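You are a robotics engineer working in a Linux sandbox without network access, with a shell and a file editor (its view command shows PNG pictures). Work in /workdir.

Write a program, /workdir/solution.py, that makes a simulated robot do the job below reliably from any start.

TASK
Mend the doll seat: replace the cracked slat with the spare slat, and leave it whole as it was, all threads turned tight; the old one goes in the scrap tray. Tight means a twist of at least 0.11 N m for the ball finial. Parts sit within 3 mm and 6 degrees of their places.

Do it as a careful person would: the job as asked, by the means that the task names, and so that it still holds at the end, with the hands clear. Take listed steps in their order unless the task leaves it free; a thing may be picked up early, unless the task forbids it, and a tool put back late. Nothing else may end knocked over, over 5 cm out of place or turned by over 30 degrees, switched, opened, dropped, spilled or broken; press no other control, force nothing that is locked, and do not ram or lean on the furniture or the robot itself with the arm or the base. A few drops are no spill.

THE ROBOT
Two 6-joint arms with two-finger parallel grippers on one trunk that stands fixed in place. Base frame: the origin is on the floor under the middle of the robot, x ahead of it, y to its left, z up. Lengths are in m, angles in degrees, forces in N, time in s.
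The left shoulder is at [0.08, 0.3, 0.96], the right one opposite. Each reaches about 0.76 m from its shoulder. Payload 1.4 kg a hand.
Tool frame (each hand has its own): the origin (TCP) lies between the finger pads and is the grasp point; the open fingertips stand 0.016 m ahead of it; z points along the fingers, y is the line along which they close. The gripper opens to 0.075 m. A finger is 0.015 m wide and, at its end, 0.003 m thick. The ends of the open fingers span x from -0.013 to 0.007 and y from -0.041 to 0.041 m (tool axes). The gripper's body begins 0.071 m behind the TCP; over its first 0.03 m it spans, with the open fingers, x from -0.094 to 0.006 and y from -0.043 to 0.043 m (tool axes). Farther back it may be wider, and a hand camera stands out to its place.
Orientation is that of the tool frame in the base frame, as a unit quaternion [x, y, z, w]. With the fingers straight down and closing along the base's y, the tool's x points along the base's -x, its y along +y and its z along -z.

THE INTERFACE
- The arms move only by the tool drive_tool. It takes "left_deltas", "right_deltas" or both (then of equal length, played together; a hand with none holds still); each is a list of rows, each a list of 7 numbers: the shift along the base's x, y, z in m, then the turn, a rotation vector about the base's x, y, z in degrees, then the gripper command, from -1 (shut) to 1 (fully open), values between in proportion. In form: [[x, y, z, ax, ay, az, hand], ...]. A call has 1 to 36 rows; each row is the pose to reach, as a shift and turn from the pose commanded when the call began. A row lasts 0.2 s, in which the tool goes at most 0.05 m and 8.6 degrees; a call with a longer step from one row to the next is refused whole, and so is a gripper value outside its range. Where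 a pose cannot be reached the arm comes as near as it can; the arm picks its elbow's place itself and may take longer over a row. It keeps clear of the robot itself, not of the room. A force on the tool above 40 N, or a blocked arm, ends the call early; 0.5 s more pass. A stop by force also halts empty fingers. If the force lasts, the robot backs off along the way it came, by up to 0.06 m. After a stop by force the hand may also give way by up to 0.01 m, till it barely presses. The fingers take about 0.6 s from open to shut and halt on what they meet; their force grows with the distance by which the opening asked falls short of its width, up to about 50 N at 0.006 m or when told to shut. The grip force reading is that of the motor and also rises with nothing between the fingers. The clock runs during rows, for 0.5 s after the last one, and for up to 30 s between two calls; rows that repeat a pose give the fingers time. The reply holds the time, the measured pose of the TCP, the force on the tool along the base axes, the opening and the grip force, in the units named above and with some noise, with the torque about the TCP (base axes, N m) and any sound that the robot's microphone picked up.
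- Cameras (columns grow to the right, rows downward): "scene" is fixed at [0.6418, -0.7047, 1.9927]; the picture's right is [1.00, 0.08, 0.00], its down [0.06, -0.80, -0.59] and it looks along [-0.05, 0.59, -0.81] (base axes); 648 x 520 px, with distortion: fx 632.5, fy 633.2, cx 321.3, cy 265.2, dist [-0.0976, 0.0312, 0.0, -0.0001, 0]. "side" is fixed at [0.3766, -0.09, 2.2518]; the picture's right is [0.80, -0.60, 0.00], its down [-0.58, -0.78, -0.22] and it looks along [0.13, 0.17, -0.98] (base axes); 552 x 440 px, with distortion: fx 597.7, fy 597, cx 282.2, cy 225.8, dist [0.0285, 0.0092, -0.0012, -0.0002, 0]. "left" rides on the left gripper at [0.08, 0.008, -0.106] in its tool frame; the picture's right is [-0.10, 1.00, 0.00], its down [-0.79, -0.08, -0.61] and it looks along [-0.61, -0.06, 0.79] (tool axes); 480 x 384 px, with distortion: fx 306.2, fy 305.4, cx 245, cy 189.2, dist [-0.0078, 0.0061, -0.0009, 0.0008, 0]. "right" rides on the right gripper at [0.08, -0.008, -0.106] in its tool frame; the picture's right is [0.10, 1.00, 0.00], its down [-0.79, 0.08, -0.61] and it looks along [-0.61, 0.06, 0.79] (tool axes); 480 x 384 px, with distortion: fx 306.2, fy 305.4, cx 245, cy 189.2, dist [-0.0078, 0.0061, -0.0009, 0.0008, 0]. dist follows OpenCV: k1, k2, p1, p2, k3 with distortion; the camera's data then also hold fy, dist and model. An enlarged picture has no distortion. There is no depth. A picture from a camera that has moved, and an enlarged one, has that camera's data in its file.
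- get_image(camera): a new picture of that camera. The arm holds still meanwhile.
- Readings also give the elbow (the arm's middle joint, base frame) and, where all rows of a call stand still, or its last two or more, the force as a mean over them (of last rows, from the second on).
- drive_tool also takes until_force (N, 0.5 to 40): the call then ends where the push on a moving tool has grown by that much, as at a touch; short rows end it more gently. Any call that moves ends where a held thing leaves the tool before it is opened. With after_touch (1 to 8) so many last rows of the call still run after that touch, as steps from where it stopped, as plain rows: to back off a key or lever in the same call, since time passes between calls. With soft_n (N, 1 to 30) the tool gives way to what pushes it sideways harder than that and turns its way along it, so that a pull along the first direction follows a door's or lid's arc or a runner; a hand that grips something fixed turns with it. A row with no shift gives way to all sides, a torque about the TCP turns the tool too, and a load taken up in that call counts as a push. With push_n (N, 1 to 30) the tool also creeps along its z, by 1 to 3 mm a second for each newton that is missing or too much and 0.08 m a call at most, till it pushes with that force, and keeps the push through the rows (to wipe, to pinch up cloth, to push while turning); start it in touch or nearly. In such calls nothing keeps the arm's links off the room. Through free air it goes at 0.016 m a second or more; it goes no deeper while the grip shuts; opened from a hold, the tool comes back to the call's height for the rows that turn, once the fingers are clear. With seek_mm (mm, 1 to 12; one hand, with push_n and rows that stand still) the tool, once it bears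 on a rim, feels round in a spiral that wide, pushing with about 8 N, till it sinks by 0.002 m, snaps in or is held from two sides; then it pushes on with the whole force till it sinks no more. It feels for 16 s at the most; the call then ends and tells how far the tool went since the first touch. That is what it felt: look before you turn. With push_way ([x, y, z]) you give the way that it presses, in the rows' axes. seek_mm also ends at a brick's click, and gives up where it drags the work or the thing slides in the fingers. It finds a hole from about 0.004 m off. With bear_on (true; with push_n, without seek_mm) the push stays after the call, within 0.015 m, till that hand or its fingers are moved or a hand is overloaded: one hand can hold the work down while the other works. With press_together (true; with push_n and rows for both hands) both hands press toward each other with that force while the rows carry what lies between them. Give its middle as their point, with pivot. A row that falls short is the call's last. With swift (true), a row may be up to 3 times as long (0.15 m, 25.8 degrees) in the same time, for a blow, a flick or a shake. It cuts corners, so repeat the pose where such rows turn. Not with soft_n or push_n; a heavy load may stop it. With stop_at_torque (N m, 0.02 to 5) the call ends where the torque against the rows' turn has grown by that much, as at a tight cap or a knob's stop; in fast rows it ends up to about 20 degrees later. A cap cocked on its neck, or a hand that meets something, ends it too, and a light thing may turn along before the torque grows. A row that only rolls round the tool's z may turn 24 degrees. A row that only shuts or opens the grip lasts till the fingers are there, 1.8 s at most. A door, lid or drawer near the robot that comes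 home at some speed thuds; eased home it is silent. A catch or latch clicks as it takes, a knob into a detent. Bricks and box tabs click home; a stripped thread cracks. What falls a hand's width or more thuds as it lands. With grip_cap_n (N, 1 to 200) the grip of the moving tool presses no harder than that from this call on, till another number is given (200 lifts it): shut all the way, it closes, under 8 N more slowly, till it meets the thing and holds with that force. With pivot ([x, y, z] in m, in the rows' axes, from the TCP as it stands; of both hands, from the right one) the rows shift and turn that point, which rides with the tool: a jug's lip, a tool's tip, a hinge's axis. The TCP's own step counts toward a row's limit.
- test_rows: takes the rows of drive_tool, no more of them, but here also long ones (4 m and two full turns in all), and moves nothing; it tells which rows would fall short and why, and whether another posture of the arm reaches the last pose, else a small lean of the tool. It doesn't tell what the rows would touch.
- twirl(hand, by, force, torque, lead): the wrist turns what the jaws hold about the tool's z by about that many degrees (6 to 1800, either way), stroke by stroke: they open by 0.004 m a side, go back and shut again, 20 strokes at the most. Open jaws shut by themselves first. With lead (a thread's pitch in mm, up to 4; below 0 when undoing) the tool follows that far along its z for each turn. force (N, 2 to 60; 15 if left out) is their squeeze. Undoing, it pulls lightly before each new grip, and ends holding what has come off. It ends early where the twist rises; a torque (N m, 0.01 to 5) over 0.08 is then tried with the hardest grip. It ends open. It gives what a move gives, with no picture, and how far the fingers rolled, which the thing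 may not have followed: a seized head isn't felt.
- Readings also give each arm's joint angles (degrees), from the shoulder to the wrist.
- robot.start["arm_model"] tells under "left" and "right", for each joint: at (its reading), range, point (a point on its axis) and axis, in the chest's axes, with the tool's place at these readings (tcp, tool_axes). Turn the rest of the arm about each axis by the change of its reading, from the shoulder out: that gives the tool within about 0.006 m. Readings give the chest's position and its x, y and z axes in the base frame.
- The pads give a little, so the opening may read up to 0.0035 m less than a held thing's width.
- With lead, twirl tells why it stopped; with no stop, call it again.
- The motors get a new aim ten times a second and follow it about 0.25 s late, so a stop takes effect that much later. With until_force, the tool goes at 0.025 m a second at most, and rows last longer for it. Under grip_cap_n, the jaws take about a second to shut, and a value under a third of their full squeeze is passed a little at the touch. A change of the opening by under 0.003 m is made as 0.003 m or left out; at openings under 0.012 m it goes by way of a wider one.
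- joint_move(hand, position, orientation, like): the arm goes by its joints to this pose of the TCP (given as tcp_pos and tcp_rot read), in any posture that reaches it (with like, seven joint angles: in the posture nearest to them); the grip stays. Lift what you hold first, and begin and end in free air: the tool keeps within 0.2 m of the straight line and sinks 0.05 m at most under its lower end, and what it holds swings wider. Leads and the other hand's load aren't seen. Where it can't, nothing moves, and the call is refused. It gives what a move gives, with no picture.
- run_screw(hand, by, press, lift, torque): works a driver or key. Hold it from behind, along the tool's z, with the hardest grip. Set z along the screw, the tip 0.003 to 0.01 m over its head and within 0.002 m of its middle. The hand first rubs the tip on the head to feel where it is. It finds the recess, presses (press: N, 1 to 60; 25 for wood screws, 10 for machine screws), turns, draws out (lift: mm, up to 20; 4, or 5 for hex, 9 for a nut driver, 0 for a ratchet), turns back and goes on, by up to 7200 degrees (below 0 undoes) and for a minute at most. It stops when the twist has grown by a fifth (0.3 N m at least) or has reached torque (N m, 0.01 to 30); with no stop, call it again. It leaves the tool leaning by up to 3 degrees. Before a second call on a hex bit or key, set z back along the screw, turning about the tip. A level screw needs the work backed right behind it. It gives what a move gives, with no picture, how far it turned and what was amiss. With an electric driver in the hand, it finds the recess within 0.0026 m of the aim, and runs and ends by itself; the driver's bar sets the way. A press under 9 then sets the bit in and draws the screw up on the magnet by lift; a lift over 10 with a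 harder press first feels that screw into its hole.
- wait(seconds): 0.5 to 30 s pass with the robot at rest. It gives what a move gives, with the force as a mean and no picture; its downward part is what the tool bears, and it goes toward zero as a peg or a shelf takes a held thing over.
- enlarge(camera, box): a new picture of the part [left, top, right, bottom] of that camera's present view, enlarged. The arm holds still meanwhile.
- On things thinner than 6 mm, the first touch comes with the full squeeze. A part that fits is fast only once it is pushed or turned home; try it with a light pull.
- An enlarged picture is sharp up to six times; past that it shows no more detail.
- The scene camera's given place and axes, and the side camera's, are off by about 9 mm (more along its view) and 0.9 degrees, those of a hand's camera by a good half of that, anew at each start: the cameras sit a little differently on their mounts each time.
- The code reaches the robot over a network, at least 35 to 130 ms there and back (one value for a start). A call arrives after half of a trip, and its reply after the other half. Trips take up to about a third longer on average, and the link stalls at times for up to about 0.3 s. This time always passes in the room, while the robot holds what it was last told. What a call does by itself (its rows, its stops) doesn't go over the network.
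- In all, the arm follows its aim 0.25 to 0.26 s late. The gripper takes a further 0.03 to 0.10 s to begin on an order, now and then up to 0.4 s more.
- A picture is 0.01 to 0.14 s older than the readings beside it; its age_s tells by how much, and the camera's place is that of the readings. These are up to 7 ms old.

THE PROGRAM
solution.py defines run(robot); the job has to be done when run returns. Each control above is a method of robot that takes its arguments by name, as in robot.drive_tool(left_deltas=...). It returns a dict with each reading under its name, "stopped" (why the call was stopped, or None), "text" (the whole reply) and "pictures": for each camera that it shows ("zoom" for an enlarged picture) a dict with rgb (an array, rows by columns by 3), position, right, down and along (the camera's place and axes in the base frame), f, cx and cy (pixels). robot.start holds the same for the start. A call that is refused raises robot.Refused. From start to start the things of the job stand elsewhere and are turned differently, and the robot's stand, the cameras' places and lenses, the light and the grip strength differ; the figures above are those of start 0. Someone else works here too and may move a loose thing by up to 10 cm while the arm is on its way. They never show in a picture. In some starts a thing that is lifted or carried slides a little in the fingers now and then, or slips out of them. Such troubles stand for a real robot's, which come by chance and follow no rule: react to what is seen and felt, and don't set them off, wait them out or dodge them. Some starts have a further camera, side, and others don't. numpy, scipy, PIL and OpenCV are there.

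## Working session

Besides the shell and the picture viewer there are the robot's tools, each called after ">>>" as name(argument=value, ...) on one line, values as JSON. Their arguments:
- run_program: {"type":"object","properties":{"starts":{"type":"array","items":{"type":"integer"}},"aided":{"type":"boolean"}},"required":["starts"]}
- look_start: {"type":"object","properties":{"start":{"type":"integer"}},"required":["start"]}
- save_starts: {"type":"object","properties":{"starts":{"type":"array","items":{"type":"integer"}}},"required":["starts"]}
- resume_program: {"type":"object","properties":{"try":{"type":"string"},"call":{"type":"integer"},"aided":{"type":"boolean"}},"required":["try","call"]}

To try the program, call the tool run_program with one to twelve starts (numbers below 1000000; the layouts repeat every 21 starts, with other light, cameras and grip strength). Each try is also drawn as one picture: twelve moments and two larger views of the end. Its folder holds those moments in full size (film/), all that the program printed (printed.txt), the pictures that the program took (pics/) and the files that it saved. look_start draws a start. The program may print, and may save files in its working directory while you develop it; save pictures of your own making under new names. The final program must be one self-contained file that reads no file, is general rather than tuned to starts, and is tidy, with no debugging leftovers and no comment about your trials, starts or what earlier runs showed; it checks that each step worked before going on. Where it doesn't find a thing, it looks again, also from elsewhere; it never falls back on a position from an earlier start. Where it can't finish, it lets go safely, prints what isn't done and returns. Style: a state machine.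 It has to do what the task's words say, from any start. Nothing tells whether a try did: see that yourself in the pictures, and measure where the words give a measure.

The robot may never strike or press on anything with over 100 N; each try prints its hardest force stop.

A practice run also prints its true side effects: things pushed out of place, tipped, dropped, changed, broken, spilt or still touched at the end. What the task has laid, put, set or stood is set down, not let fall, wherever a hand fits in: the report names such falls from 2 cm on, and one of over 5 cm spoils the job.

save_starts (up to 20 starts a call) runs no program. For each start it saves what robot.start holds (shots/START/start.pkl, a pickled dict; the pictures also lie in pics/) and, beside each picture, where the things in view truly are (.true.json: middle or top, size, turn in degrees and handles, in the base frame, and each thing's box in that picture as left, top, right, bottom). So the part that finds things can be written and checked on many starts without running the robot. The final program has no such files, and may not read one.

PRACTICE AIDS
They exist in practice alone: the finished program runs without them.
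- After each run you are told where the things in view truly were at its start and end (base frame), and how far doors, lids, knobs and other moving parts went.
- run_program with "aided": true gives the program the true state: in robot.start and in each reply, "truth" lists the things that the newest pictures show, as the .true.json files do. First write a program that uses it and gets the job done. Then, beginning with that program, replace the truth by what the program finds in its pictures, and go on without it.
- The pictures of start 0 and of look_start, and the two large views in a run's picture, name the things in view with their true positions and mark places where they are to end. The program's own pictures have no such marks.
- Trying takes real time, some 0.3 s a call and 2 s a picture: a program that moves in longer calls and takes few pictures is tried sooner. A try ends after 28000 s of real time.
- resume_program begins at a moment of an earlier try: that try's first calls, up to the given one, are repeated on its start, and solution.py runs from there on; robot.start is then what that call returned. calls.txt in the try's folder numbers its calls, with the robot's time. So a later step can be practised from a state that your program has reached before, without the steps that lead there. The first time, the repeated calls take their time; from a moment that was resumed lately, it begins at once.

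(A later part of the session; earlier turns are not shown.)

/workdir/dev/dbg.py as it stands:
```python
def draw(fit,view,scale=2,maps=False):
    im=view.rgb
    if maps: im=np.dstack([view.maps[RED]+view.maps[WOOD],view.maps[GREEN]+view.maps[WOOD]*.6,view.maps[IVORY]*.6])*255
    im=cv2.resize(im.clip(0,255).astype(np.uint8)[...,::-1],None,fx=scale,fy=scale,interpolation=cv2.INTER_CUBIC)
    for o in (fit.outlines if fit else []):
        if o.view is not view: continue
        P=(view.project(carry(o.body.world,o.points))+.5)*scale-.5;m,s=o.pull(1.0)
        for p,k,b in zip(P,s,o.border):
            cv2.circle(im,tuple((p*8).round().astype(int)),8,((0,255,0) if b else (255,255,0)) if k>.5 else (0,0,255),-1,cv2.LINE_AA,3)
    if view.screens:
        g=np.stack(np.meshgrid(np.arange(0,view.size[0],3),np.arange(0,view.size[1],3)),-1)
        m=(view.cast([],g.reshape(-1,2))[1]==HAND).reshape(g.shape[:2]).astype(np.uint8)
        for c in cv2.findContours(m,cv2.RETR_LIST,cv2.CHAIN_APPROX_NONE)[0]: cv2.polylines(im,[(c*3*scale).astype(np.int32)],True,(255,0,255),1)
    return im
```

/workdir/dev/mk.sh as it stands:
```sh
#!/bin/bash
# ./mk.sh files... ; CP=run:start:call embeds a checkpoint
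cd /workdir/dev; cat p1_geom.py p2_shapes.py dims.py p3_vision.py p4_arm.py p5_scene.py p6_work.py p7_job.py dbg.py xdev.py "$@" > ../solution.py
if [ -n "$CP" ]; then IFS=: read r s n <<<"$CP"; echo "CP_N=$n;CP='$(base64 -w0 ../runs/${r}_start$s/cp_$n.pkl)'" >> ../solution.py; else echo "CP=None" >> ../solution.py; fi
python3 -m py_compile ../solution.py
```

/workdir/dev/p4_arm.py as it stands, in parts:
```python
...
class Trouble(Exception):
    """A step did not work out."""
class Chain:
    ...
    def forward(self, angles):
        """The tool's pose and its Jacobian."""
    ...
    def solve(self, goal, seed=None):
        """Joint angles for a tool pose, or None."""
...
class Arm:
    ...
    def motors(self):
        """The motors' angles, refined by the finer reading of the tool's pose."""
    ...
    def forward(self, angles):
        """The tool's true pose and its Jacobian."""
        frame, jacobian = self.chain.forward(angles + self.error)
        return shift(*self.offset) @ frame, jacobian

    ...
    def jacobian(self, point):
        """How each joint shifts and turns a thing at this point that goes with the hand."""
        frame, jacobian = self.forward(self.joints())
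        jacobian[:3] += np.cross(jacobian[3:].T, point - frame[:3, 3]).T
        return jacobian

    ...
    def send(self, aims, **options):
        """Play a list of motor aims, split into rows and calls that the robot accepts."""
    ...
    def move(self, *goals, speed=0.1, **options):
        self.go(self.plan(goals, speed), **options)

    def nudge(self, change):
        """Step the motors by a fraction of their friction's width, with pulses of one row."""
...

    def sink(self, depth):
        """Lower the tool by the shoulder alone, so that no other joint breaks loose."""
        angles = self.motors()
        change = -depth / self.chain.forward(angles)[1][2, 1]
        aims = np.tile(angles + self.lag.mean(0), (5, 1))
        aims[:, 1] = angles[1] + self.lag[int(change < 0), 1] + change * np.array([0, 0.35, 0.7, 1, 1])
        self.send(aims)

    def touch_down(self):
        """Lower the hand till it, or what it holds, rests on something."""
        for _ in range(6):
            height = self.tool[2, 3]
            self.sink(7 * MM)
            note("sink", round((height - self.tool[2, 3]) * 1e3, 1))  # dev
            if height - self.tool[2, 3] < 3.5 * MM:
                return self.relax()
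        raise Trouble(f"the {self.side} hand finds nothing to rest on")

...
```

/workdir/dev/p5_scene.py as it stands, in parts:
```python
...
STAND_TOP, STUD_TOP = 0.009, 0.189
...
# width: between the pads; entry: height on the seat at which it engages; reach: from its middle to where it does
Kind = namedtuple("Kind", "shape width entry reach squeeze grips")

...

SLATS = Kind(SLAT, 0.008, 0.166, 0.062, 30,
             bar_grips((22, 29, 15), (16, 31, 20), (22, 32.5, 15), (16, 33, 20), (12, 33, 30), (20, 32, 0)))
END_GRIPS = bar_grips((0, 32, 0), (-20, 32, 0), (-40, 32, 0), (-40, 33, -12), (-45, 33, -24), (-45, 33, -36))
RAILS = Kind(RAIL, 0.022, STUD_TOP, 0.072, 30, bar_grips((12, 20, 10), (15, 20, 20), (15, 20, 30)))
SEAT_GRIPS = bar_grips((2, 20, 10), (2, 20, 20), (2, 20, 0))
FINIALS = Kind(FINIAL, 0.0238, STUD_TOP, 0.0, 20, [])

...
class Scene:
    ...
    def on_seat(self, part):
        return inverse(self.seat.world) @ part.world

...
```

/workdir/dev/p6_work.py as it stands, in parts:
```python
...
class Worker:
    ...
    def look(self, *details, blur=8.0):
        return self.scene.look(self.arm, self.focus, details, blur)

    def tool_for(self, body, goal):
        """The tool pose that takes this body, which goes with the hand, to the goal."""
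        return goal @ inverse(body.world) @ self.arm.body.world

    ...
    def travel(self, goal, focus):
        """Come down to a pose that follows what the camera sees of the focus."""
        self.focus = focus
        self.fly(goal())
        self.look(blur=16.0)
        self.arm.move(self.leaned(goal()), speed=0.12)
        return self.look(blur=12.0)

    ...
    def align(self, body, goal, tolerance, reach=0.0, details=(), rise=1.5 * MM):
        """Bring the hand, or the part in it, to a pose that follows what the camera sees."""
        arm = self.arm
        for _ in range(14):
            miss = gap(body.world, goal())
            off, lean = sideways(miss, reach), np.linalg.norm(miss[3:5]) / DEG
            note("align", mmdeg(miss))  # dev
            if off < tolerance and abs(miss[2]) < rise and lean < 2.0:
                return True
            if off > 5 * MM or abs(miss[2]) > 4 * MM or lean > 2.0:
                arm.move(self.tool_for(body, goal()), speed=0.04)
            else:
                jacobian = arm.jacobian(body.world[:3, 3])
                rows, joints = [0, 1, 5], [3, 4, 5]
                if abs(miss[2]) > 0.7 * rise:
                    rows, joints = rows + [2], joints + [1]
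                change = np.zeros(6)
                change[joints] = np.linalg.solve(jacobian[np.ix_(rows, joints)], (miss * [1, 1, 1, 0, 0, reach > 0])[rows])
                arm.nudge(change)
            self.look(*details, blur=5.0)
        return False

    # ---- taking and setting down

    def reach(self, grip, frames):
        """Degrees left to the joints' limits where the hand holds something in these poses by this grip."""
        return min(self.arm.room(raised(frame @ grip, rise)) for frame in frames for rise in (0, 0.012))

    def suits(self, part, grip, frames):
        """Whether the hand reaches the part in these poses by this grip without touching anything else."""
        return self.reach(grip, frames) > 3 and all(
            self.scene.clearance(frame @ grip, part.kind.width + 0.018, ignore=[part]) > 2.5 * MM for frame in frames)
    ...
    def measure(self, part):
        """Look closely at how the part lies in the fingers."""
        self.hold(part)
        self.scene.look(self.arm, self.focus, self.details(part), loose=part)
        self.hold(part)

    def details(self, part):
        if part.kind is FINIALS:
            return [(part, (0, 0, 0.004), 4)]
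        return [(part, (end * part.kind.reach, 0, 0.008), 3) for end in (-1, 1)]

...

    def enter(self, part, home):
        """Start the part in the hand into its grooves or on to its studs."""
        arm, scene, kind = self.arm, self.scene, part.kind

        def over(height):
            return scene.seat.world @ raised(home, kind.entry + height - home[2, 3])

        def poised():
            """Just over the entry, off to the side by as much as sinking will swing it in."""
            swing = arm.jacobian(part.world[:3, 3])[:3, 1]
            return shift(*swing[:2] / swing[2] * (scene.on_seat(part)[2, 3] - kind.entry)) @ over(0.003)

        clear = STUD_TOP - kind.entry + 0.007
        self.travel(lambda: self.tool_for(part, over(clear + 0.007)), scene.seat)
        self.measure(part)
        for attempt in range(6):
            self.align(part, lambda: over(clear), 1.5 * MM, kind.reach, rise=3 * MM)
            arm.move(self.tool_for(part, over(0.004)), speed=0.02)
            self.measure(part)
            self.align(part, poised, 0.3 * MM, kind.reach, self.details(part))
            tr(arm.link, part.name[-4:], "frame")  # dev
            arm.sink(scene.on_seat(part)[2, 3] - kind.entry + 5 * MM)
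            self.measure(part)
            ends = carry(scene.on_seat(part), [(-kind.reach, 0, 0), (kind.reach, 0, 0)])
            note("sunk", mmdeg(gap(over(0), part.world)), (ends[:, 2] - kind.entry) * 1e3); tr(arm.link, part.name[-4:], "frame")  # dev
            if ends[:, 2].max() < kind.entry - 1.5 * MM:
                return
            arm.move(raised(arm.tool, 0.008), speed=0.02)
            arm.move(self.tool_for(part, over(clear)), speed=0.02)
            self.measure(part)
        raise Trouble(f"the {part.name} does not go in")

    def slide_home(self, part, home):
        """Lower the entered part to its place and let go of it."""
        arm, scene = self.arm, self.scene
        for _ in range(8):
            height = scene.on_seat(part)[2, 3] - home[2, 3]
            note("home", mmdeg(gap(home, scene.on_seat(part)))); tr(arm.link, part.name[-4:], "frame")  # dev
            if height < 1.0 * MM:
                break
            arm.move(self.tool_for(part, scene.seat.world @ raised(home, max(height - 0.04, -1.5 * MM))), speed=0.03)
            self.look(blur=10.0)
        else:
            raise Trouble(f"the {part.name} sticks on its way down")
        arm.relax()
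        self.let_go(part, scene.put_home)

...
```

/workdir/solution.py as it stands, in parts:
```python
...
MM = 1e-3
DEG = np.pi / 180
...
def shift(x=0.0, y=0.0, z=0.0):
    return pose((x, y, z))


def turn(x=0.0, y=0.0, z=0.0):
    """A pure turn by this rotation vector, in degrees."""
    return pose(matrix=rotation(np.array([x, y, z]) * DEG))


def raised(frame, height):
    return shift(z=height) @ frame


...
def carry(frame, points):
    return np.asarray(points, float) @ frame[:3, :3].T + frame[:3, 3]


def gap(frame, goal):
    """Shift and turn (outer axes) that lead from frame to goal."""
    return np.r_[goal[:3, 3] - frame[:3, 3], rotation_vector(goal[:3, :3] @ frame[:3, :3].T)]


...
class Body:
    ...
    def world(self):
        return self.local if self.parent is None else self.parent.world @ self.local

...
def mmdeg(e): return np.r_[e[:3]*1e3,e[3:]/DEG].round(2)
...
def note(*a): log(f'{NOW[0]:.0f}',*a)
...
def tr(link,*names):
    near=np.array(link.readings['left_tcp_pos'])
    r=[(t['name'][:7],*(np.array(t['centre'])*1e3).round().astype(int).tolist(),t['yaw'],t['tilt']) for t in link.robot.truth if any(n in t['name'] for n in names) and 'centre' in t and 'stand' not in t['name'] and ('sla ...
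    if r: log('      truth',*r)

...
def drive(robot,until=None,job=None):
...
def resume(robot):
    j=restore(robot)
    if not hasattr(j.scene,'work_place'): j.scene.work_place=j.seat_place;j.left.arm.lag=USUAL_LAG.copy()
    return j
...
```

View /workdir/v/a.png

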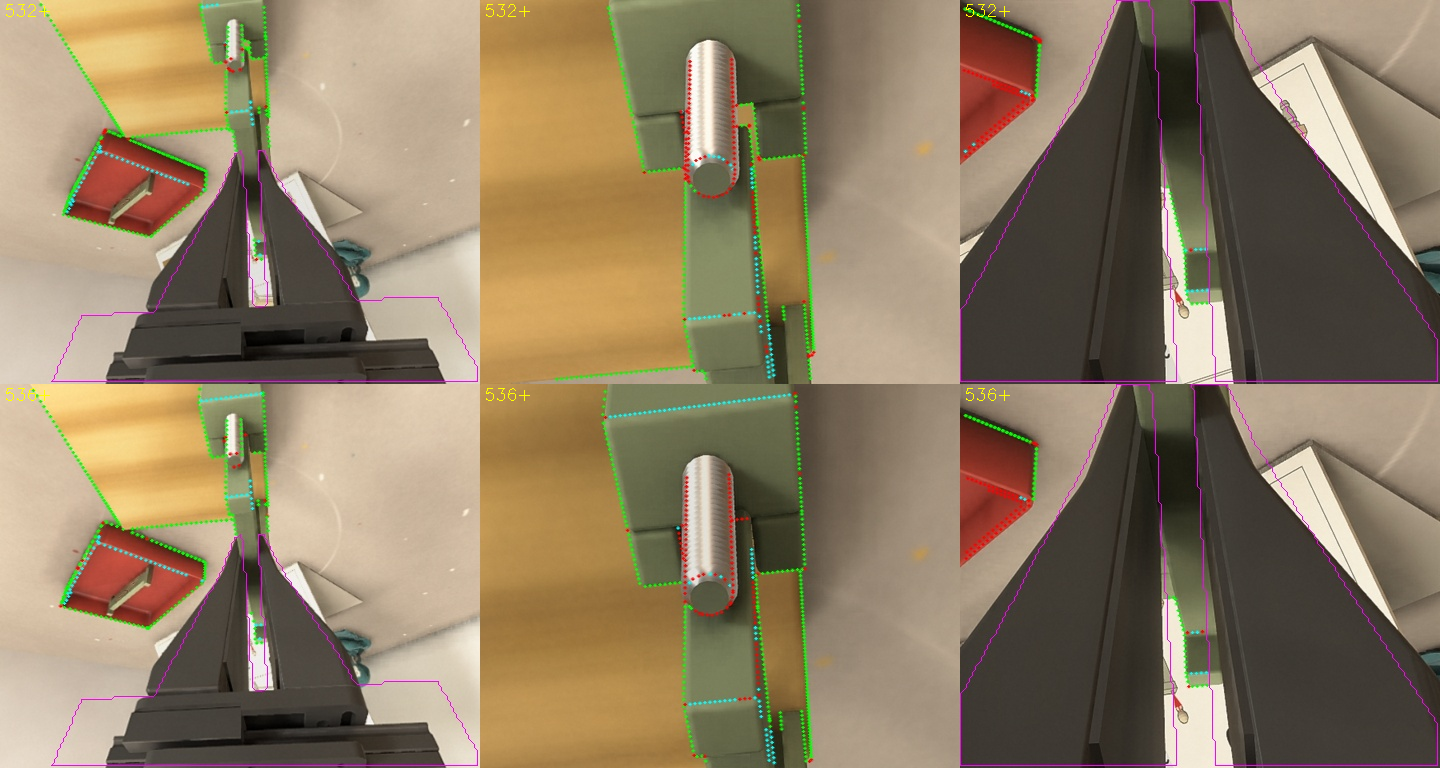

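```bash
cd /workdir/dev; python3 - <<'E'
s=open('p6_work.py').read()
a=s.index("    def enter(self");b=s.index("    def slide_home(self")
s=s[:a]+'''    def enter(self, part, home):
        """Start the part in the hand into its grooves or on to its studs."""
        arm, scene, kind = self.arm, self.scene, part.kind
        ahead = np.sign(part.local[0, 0]) * -1.0

        def over(height):
            return scene.seat.world @ raised(home, kind.entry + height - home[2, 3])

        def poised():
            """Just over the entry, off to the side by as much as sinking will swing it in."""
            swing = arm.jacobian(part.world[:3, 3])[:3, 1]
            frame = over(0.003) @ shift(*offset)
            if kind is SLATS:
                frame = frame @ shift(-ahead * 1 * MM, 0, 3 * MM) @ turn(y=ahead * 2.6)
            return shift(*swing[:2] / swing[2] * (self.ends(part).min() - kind.entry)) @ frame

        clear = STUD_TOP - kind.entry + 0.007
        self.travel(lambda: self.tool_for(part, over(clear + 0.007)), scene.seat)
        self.measure(part)
        for offset in kind.offsets:
            self.align(part, lambda: over(clear), 1.5 * MM, kind.reach, rise=3 * MM)
            arm.move(self.tool_for(part, raised(poised(), 1 * MM) if 0 else over(0.007 if kind is SLATS else 0.004) @ turn(y=ahead * 2.6 * (kind is SLATS))), speed=0.02)
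            self.measure(part)
            self.align(part, poised, 0.3 * MM, kind.reach, self.details(part))
            tr(arm.link, part.name[-4:], "frame")  # dev
            push = np.zeros(6)
            if kind is SLATS:
                arm.sink(self.ends(part).min() - kind.entry + 4.5 * MM)
                self.measure(part)
                note("half", mmdeg(gap(over(0), part.world)), (self.ends(part) - kind.entry) * 1e3); tr(arm.link, part.name[-4:], "frame")  # dev
                push = self.wrist_step(part, np.r_[part.world[:3, 0] * ahead * 5 * MM, 0, 0, 0])
            arm.sink(self.ends(part).max() - kind.entry + 7 * MM, push)
            self.measure(part)
            note("sunk", mmdeg(gap(over(0), part.world)), (self.ends(part) - kind.entry) * 1e3); tr(arm.link, part.name[-4:], "frame")  # dev
            if self.ends(part).max() < kind.entry - kind.depth:
                return
            arm.move(raised(arm.tool, 0.008), speed=0.02)
            arm.move(self.tool_for(part, over(clear)), speed=0.02)
            self.measure(part)
        raise Trouble(f"the {part.name} does not go in")

    def ends(self, part):
        """How high on the seat the part's two ends are."""
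        return carry(self.scene.on_seat(part), [(-part.kind.reach, 0, 0), (part.kind.reach, 0, 0)])[:, 2]

'''+s[b:]
s=s.replace("raised(poised(), 1 * MM) if 0 else ","")
a=s.index("                jacobian = arm.jacobian(body.world[:3, 3])");b=s.index("            self.look(*details, blur=5.0)")
s=s[:a]+'''                arm.nudge(self.wrist_step(body, miss * [1, 1, 1, 0, 0, reach > 0], abs(miss[2]) > 0.7 * rise))
'''+s[b:]
s=s.replace('''    # ---- taking and setting down
''','''    def wrist_step(self, body, miss, with_shoulder=False):
        """The change of the wrist's joints that makes good a small miss in place and heading; the shoulder mends height."""
        rows, joints = ([0, 1, 2, 5], [1, 3, 4, 5]) if with_shoulder else ([0, 1, 5], [3, 4, 5])
        change = np.zeros(6)
        change[joints] = np.linalg.solve(self.arm.jacobian(body.world[:3, 3])[np.ix_(rows, joints)], miss[rows])
        return change

    # ---- taking and setting down
''')
open('p6_work.py','w').write(s)
s=open('p4_arm.py').read()
a=s.index("    def sink(self");b=s.index("    def touch_down")
s=s[:a]+'''    def sink(self, depth, push=np.zeros(6)):
        """Lower the tool by the shoulder alone, so that no other joint breaks loose but those that push it aside."""
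        angles, half = self.motors(), (self.lag[0] - self.lag[1]) / 2
        change = -depth / self.chain.forward(angles)[1][2, 1]
        parts = np.array([0] * 2 * push.any() + [0, 0.35, 0.7, 1, 1])
        aims = np.tile(angles + self.lag.mean(0) + push + half * np.clip(push / (0.2 * DEG), -1, 1), (len(parts), 1))
        aims[:, 1] = angles[1] + self.lag[int(change < 0), 1] + change * parts
        self.send(aims)

'''+s[b:]
open('p4_arm.py','w').write(s)
s=open('p5_scene.py').read()
s=s.replace('"shape width entry reach squeeze grips"','"shape width entry depth reach squeeze offsets grips"')
s=s.replace("Kind(SLAT, 0.008, 0.166, 0.062, 30,","Kind(SLAT, 0.008, 0.166, 0.0035, 0.062, 30, np.array([(0, 0), (0, 0), (0, 0.5), (0, -0.5), (0, 0), (0, 0.9), (0, -0.9)]) * MM,")
s=s.replace("Kind(RAIL, 0.022, STUD_TOP, 0.072, 30,","Kind(RAIL, 0.022, STUD_TOP, 0.0035, 0.072, 30, np.array([(0, 0), (1, 0), (-1, 0), (0, 0), (0, 0.8), (0, -0.8), (2, 0), (-2, 0)]) * MM,")
s=s.replace("Kind(FINIAL, 0.0238, STUD_TOP, 0.0, 20,","Kind(FINIAL, 0.0238, STUD_TOP, 0.0015, 0.0, 20, np.zeros((4, 2)),")
open('p5_scene.py','w').write(s)
E
cat > e26.py <<'E'
def run(robot): drive(robot,UNTIL,resume(robot) if CP else None)
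UNTIL=None
E
CP=029:8:502 ./mk.sh e26.py; echo 'UNTIL="fit second"' >> ../solution.py
```

```text
(no output)
```

>>> resume_program(try="029_start8", call=502, aided=true)

```text
start 8: the program ran to its end; ended at 911 s after 21 calls; force stops 0; side effects: dc slat0 is still touched; picture: runs/032_start8/film.png
truly, at the start (base frame, m): doll seat frame middle [0.371, 0.044, 0.815], turned -8.0 degrees; spare slat middle [0.217, 0.318, 0.746], turned -47.0 degrees; back slat middle [0.379, 0.103, 0.835], turned -8.0 degrees; back slat middle [0.379, 0.103, 0.869], turned -8.0 degrees; top rail middle [0.379, 0.103, 0.903], turned -8.0 degrees; ball finial middle [0.308, 0.113, 0.916], turned -8.0 degrees; ball finial middle [0.451, 0.092, 0.916], turned -8.0 degrees; cracked slat middle [0.379, 0.103, 0.801], turned -8.0 degrees; scrap top [0.601, -0.12, 0.724], turned -50.0 degrees; slat stand middle [0.239, 0.339, 0.73], turned -47.0 degrees; scrap tray middle [0.601, -0.12, 0.737], turned -50.0 degrees
truly, at the end (base frame, m): doll seat frame middle [0.37, 0.046, 0.815], turned -6.0 degrees; spare slat middle [0.374, 0.104, 0.911], turned -6.0 degrees; back slat middle [0.386, 0.417, 0.737], turned -49.0 degrees; back slat middle [0.419, 0.443, 0.737], turned -49.0 degrees; top rail middle [0.45, 0.47, 0.736], turned -49.0 degrees; ball finial middle [0.364, 0.331, 0.744], turned 74.0 degrees; ball finial middle [0.316, 0.289, 0.744], turned 76.0 degrees; cracked slat middle [0.613, -0.13, 0.741], turned 124.0 degrees; scrap top [0.601, -0.12, 0.724], turned -50.0 degrees; slat stand middle [0.239, 0.339, 0.73], turned -47.0 degrees; scrap tray middle [0.601, -0.12, 0.737], turned -50.0 degrees
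EXC TypeError("can't multiply sequence by non-int of type 'numpy.bool'")
```

```bash
cd /workdir/runs/032_start8; grep -v "look#" log.txt | cut -c1-130 | head -190
```

```text
## cp 502 fit spare slat t=889.0
898 swivel [ 0.03  0.    0.55 -0.11  0.21  0.03]
898 align [-0.96 -0.21 -3.95 -0.73 -1.15  0.4 ]
906 align [ 0.72 -0.51 -0.45 -0.77 -1.97 -0.07]
907 align [-1.09 -0.18  0.51 -0.2   0.28  0.06]
910 swivel [-0.25  0.03  0.38 -0.14 -0.08  0.02]
910 align [-0.01  0.07 -0.97  0.35  0.15  0.16]
      truth ('doll se', 370, 46, 815, -6.0, 0) ('spare s', 375, 104, 911, -6.0, 3)
EXC Traceback (most recent call last):
  File "solution.py", line 1907, in drive
    checkpoint(j,tag);st[0](*st[1:])
                      ~~~~~^^^^^^^^^
  File "solution.py", line 1788, in fit
    self.left.enter(part, home)
    ~~~~~~~~~~~~~~~^^^^^^^^^^^^
  File "solution.py", line 1518, in enter
    arm.sink(self.ends(part).min() - kind.entry + 4.5 * MM)
    ~~~~~~~~^^^^^^^^^^^^^^^^^^^^^^^^^^^^^^^^^^^^^^^^^^^^^^^
  File "solution.py", line 798, in sink
    parts = np.array([0] * 2 * push.any() + [0, 0.35, 0.7, 1, 1])
                     ~~~~~~~~^~~~~~~~~~~~
TypeError: can't multiply sequence by non-int of type 'numpy.bool'
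```

```bash
cd /workdir/dev; sed -i 's/np.array(\[0\] \* 2 \* push.any() + /np.array([0, 0] * bool(push.any()) + /' p4_arm.py; CP=029:8:502 ./mk.sh e26.py; echo 'UNTIL="fit second"' >> ../solution.py
```

```text
(no output)
```

>>> resume_program(try="029_start8", call=502, aided=true)

```text
start 8: the program ran to its end; ended at 1227 s after 331 calls; force stops 0; side effects: dc finial1 is still touched; picture: runs/033_start8/film.png
truly, at the start (base frame, m): doll seat frame middle [0.371, 0.044, 0.815], turned -8.0 degrees; spare slat middle [0.217, 0.318, 0.746], turned -47.0 degrees; back slat middle [0.379, 0.103, 0.835], turned -8.0 degrees; back slat middle [0.379, 0.103, 0.869], turned -8.0 degrees; top rail middle [0.379, 0.103, 0.903], turned -8.0 degrees; ball finial middle [0.308, 0.113, 0.916], turned -8.0 degrees; ball finial middle [0.451, 0.092, 0.916], turned -8.0 degrees; cracked slat middle [0.379, 0.103, 0.801], turned -8.0 degrees; scrap top [0.601, -0.12, 0.724], turned -50.0 degrees; slat stand middle [0.239, 0.339, 0.73], turned -47.0 degrees; scrap tray middle [0.601, -0.12, 0.737], turned -50.0 degrees
truly, at the end (base frame, m): doll seat frame middle [0.369, 0.048, 0.815], turned -5.0 degrees; spare slat middle [0.374, 0.107, 0.801], turned -5.0 degrees; back slat middle [0.374, 0.107, 0.835], turned -5.0 degrees; back slat middle [0.373, 0.108, 0.869], turned -5.0 degrees; top rail middle [0.375, 0.108, 0.903], turned -5.0 degrees; ball finial middle [0.364, 0.331, 0.744], turned 74.0 degrees; ball finial middle [0.32, 0.289, 0.777], turned 76.0 degrees; cracked slat middle [0.613, -0.13, 0.741], turned 124.0 degrees; scrap top [0.601, -0.12, 0.724], turned -50.0 degrees; slat stand middle [0.239, 0.339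, 0.73], turned -47.0 degrees; scrap tray middle [0.601, -0.12, 0.737], turned -50.0 degrees
```

```bash
cd /workdir/runs/033_start8; grep -v "look#" log.txt | cut -c1-130 | sed "s/('doll se', [^)]*)//" | head -190
```

```text
## cp 502 fit spare slat t=889.0
898 swivel [ 0.69 -0.04  0.71 -0.02  1.5   0.1 ]
898 align [-0.82 -0.   -5.74 -0.32 -0.97  0.14]
901 align [ 0.13 -1.23  1.65  0.22 -0.24 -0.51]
908 align [ 0.26 -0.43  1.56  0.11 -0.16 -0.1 ]
910 swivel [-0.27  0.04  0.49 -0.12 -0.14  0.02]
910 align [-0.12 -0.89  2.02  0.27 -0.52  0.02]
916 align [ 0.25  0.51  0.93  0.84 -0.44  0.05]
921 align [ 0.03 -0.29  0.39  0.6  -0.39  0.05]
928 align [ 0.16 -0.22  0.24  0.64 -0.4  -0.01]
      truth  ('spare s', 374, 105, 910, -6.0, 4)
930 swivel [-0.26  0.03  0.44 -0.11 -0.13  0.01]
930 half [-1.31  0.65 -0.56  0.05  3.63  0.09] [ 3.38 -4.46]
      truth  ('spare s', 374, 105, 904, -6.0, 4)
934 swivel [-0.3   0.05  0.52 -0.17 -0.15  0.03]
934 sunk [ 2.04  0.59 -8.8   0.79  3.68  0.17] [ -4.78 -12.84]
      truth  ('spare s', 377, 105, 896, -6.0, 4)
934 home [ 1.91  0.85 93.19  0.49  3.72  0.2 ]
      truth  ('spare s', 377, 105, 896, -6.0, 4)
938 home [ 1.97 -0.36 55.11  0.15 -0.67  0.1 ]
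      truth  ('spare s', 375, 105, 858, -6.0, 0)
941 home [-0.17  0.61 17.24 -0.23  0.28  0.09]
      truth  ('spare s', 374, 105, 819, -5.0, 1)
944 home [ 1.25  0.31  0.18  0.4  -0.01 -0.29]
      truth  ('spare s', 375, 105, 801, -6.0, 0)
## cp 564 fetch middle slat t=948.0
960 align [ 2.04  2.55 -5.   -0.31  0.07  0.01]
961 align [-3.32 -0.26 -1.59 -0.16  0.44 -0.07]
968 align [-0.13 -0.16 -1.6  -0.33 -0.01 -0.21]
970 align [ 0.07  0.43 -1.27 -0.33 -0.38  0.54]
## cp 586 fit middle slat t=974.7
984 swivel [-0.24  0.03  0.52 -0.13 -0.06 -0.03]
984 align [-2.83 -0.16 -2.34 -0.24  0.14  0.28]
991 align [ 0.55 -0.14  0.82 -0.14 -0.96 -0.19]
994 swivel [-0.25 -0.03  0.24 -0.01 -0.13 -0.01]
994 align [-0.85  0.3  -1.7   0.4   0.31  0.2 ]
1002 align [-0.08  0.49  0.35  0.31 -0.13  0.03]
1009 align [-0.66  0.34  0.25  0.33 -0.09 -0.05]
1016 align [ 0.34 -0.17  0.31  0.17 -0.19 -0.01]
1020 align [-0.3   0.13 -0.04  0.28 -0.15 -0.01]
1024 align [ 0.17 -0.06 -0.14  0.21 -0.13  0.01]
      truth  ('back sl', 373, 105, 911, -6.0, 3)
1027 swivel [-0.58 -0.01  0.69 -0.06 -0.23 -0.04]
1027 half [-1.7   0.65 -2.14  0.68  3.76  0.  ] [ 1.99 -6.23]
      truth  ('back sl', 372, 105, 903, -6.0, 4)
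1031 swivel [-3.65 -0.05 -1.    0.1  -3.35 -0.25]
1031 sunk [  5.72  -0.13 -10.72   0.71   1.12   0.41] [ -9.5  -12.02]
      truth  ('back sl', 376, 105, 895, -5.0, 5)
1031 home [ 5.63  0.42 57.24  0.63  1.16  0.42]
      truth  ('back sl', 376, 105, 895, -5.0, 5)
1036 home [ 5.12 -0.23 20.04  0.49 -1.26  0.08]
      truth  ('back sl', 374, 106, 857, -6.0, 2)
1038 home [ 3.61  0.18  0.61  0.17 -0.22  0.  ]
      truth  ('spare s', 374, 106, 801, -6.0, 0) ('back sl', 374, 106, 837, -6.0, 2)
## cp 659 fetch top slat t=1042.5
1054 align [-0.65  1.73 -5.61  0.07 -0.05 -0.42]
1056 align [-0.35  0.97  0.96  0.3  -0.03  0.21]
1063 align [ 0.54 -0.26  0.97 -0.18 -0.09 -0.07]
## cp 679 fit top slat t=1068.1
1078 swivel [-0.07 -0.01  0.13 -0.01 -0.02 -0.  ]
1078 align [ 0.11 -1.4  -4.4  -0.63 -0.57  0.3 ]
1081 align [ 0.28  0.64 -1.07  0.53 -0.02 -0.39]
1084 swivel [ 2.01 -0.01  2.81 -0.15  2.53  0.12]
1084 align [-0.36 -0.25  6.39 -0.08 -4.39 -0.15]
1088 align [ 0.67 -1.2  -4.31  0.    0.45  0.27]
1090 align [ 1.66  1.71  2.15  0.25 -0.41  0.06]
1097 align [ 0.95  0.31  0.09 -0.03  0.01  0.04]
1104 align [ 0.29  0.45 -0.34 -0.02  0.2   0.04]
1107 align [ 0.07 -0.02 -0.41 -0.17  0.29  0.01]
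      truth  ('back sl', 373, 106, 910, -5.0, 3)
1110 swivel [-0.55  0.01  0.72 -0.16 -0.23  0.03]
1110 half [-1.07  0.71 -3.35  1.14  3.22  0.09] [ 0.24 -6.89]
      truth  ('back sl', 371, 107, 901, -5.0, 4)
1114 swivel [-0.36 -0.05  0.28  0.12 -0.17 -0.06]
1114 sunk [ 1.83  0.64 -8.55  1.78  3.17  0.12] [ -5.   -12.11]
      truth  ('back sl', 375, 107, 896, -5.0, 4)
1114 home [ 1.68  0.9  25.44  1.54  3.29  0.15]
      truth  ('back sl', 375, 107, 896, -5.0, 4)
1119 home [ 1.15  0.52 -0.23 -0.13 -0.46  0.17]
      truth  ('back sl', 374, 107, 835, -5.0, 0) ('back sl', 373, 107, 870, -5.0, 0)
## cp 737 fetch top rail t=1123.2
1135 align [ 1.51  0.95 -4.9   0.38  0.08  1.59]
1137 align [ 0.19 -2.27  0.74 -0.44  0.01 -0.51]
1143 align [ 0.24 -0.72  0.81  0.16  0.36 -0.12]
## cp 756 fit top rail t=1147.3
1157 swivel [-0.07  0.04  0.09 -0.18  0.02  0.04]
1157 align [-3.33  3.16 -1.67 -0.25  0.61 -0.44]
1161 align [1.53 0.91 0.03 0.09 0.02 0.21]
1165 align [-0.24  0.39 -0.27 -0.07  0.41  0.02]
1167 swivel [-0.    0.03  0.05 -0.17  0.07  0.05]
1167 align [-0.29  0.78  0.06  0.12 -0.17  0.15]
1173 align [ 1.76 -0.81 -2.34 -0.12 -0.44  0.18]
1180 align [ 0.34 -0.15 -0.69 -0.35  0.06 -0.07]
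1182 align [ 0.17 -0.15 -0.95 -0.31  0.1  -0.04]
      truth  ('top rai', 374, 108, 928, -5.0, 0)
1185 swivel [ 0.12  0.04 -0.08 -0.16  0.06  0.04]
1185 sunk [-2.04 -0.48 -8.63  1.33  2.52  0.43] [ -5.36 -11.88]
      truth  ('top rai', 374, 108, 916, -5.0, 3)
1185 home [-2.09 -0.52 14.38  1.15  2.6   0.45]
      truth  ('top rai', 374, 108, 916, -5.0, 3)
1189 home [ 2.49  0.43  1.18 -0.57  0.52 -0.56]
      truth  ('top rai', 375, 107, 903, -5.0, 1)
1191 home [ 2.85  0.44  0.45 -0.13 -0.26  0.32]
      truth  ('top rai', 375, 108, 903, -5.0, 1)
## cp 806 fetch second finial t=1195.3
1206 align [ 3.04  1.44 -1.28  0.14 -0.95  0.47]
1213 align [ 0.12  0.04 -1.19 -0.29 -0.28  0.42]
1215 align [ 0.13  1.08  0.56  0.3   0.02 -0.46]
1222 align [-0.26  0.78  0.6   0.14  0.12  0.12]
## cp 833 end t=1226.8
{'drive_tool': [174, 324.3], 'joint_move': [8, 6.8], 'get_image': [83, 52.3], 'enlarge': [62, 60.7], 'test_rows': [4, 1.8]}
```

```bash
cd /workdir/dev; CP=033:8:833 ./mk.sh e26.py
```

```text
(no output)
```

>>> resume_program(try="033_start8", call=833, aided=true)

```text
start 8: the program ran to its end; ended at 1344 s after 88 calls; force stops 0; side effects: none; picture: runs/034_start8/film.png
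truly, at the start (base frame, m): doll seat frame middle [0.371, 0.044, 0.815], turned -8.0 degrees; spare slat middle [0.217, 0.318, 0.746], turned -47.0 degrees; back slat middle [0.379, 0.103, 0.835], turned -8.0 degrees; back slat middle [0.379, 0.103, 0.869], turned -8.0 degrees; top rail middle [0.379, 0.103, 0.903], turned -8.0 degrees; ball finial middle [0.308, 0.113, 0.916], turned -8.0 degrees; ball finial middle [0.451, 0.092, 0.916], turned -8.0 degrees; cracked slat middle [0.379, 0.103, 0.801], turned -8.0 degrees; scrap top [0.601, -0.12, 0.724], turned -50.0 degrees; slat stand middle [0.239, 0.339, 0.73], turned -47.0 degrees; scrap tray middle [0.601, -0.12, 0.737], turned -50.0 degrees
truly, at the end (base frame, m): doll seat frame middle [0.371, 0.047, 0.815], turned -5.0 degrees; spare slat middle [0.377, 0.105, 0.801], turned -5.0 degrees; back slat middle [0.376, 0.106, 0.835], turned -5.0 degrees; back slat middle [0.377, 0.106, 0.881], turned -5.0 degrees; top rail middle [0.374, 0.112, 0.925], turned -1.0 degrees; ball finial middle [0.364, 0.331, 0.744], turned 74.0 degrees; ball finial middle [0.435, 0.226, 0.732], turned 103.0 degrees; cracked slat middle [0.613, -0.13, 0.741], turned 124.0 degrees; scrap top [0.601, -0.12, 0.724], turned -50.0 degrees; scrap tray middle [0.601, -0.12, 0.737], turned -50.0 degrees; slat stand middle [0.239, 0.339, 0.73], turned -47.0 degrees; doll seat leaflet middle [0.822, 0.017, 0.853], turned -55.0 degrees
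EXC Trouble('the second finial is not between the fingers')
```

```bash
cd /workdir/runs/034_start8; grep -v "look#" log.txt | cut -c1-170 | sed "s/('doll se', [^)]*)//;s/('ball fi', 364[^)]*)//" | head -150
```

```text
## cp 833 fit second finial t=1226.8
1236 swivel [ 2.86 -0.44 -0.91 -1.22 12.51  0.36]
1236 align [ 5.91 -8.88 12.14  7.61 -6.67  2.88]
1242 align [-0.35 -0.23  1.97 -0.47  0.17  1.46]
1245 swivel [ -3.02   0.11   0.44  -0.21 -11.39  -0.02]
1245 align [ -1.3   -0.74  -2.49 -10.     4.47  -0.67]
1249 align [-0.7  -1.23  0.4  -0.54 -1.67 -4.44]
1257 align [-0.82  0.04  0.37 -0.57 -2.64 -4.96]
1260 align [-0.27 -0.89  3.04 -0.63 -1.58 -0.65]
1268 align [ 0.52 -0.15 -0.24 -0.57 -1.6  -0.8 ]
1277 align [-0.4   0.58 -0.23 -0.7  -1.56 -0.75]
1285 align [ 0.17  0.4  -1.22 -1.68 -1.51 -0.62]
1288 align [ 0.79 -1.65  0.52 -0.54 -0.59 -0.19]
1296 align [ 0.78 -0.7   0.8  -0.63 -1.19 -0.57]
1303 align [-0.   -0.67  0.46 -0.67 -1.08 -0.92]
1307 align [-0.12 -0.03  0.61 -0.76 -1.31 -0.96]
      truth   ('ball fi', 444, 115, 959, 36.0, 9)
1311 swivel [ 0.01  0.01  0.02 -0.09  0.14  0.01]
1311 sunk [-1.07  1.06 -6.26  1.25  2.79  1.62] [-6.22 -6.22]
      truth   ('ball fi', 444, 115, 950, 36.0, 8)
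## cp 908 screw second finial t=1310.7
1317 lagerr [-0.27  1.42 -1.42  1.06 -1.43 -1.  ] 0 170
1317 align [-2.26 -0.36 -3.33 -0.66  1.89 -2.01]
1319 align [ 0.78  0.47 -0.27  0.35 -0.1   0.36]
1319 height 185.65 6.1
      truth   ('ball fi', 443, 116, 949, 36.0, 13)
   REPLY 916 heard thud
1337 lagerr [-0.4  -1.76  0.75 -1.14 -0.44  1.32] 0 170
1337 align [ 2.23 -1.83  6.48  1.59 -1.02  0.63]
1340 align [-0.42  0.84  2.86  0.55  0.06  0.13]
1340 height 185.48 5.63
      truth   ('ball fi', 435, 226, 732, 103.0, 74)
EXC Traceback (most recent call last):
  File "solution.py", line 1907, in drive
    checkpoint(j,tag);st[0](*st[1:])
                      ~~~~~^^^^^^^^^
  File "solution.py", line 1640, in screw
    self.clasp(finial, finial.kind.squeeze)
    ~~~~~~~~~~^^^^^^^^^^^^^^^^^^^^^^^^^^^^^
  File "solution.py", line 1360, in clasp
    raise Trouble(f"the {part.name} is not between the fingers")
<run_path>.Trouble: the second finial is not between the fingers
```

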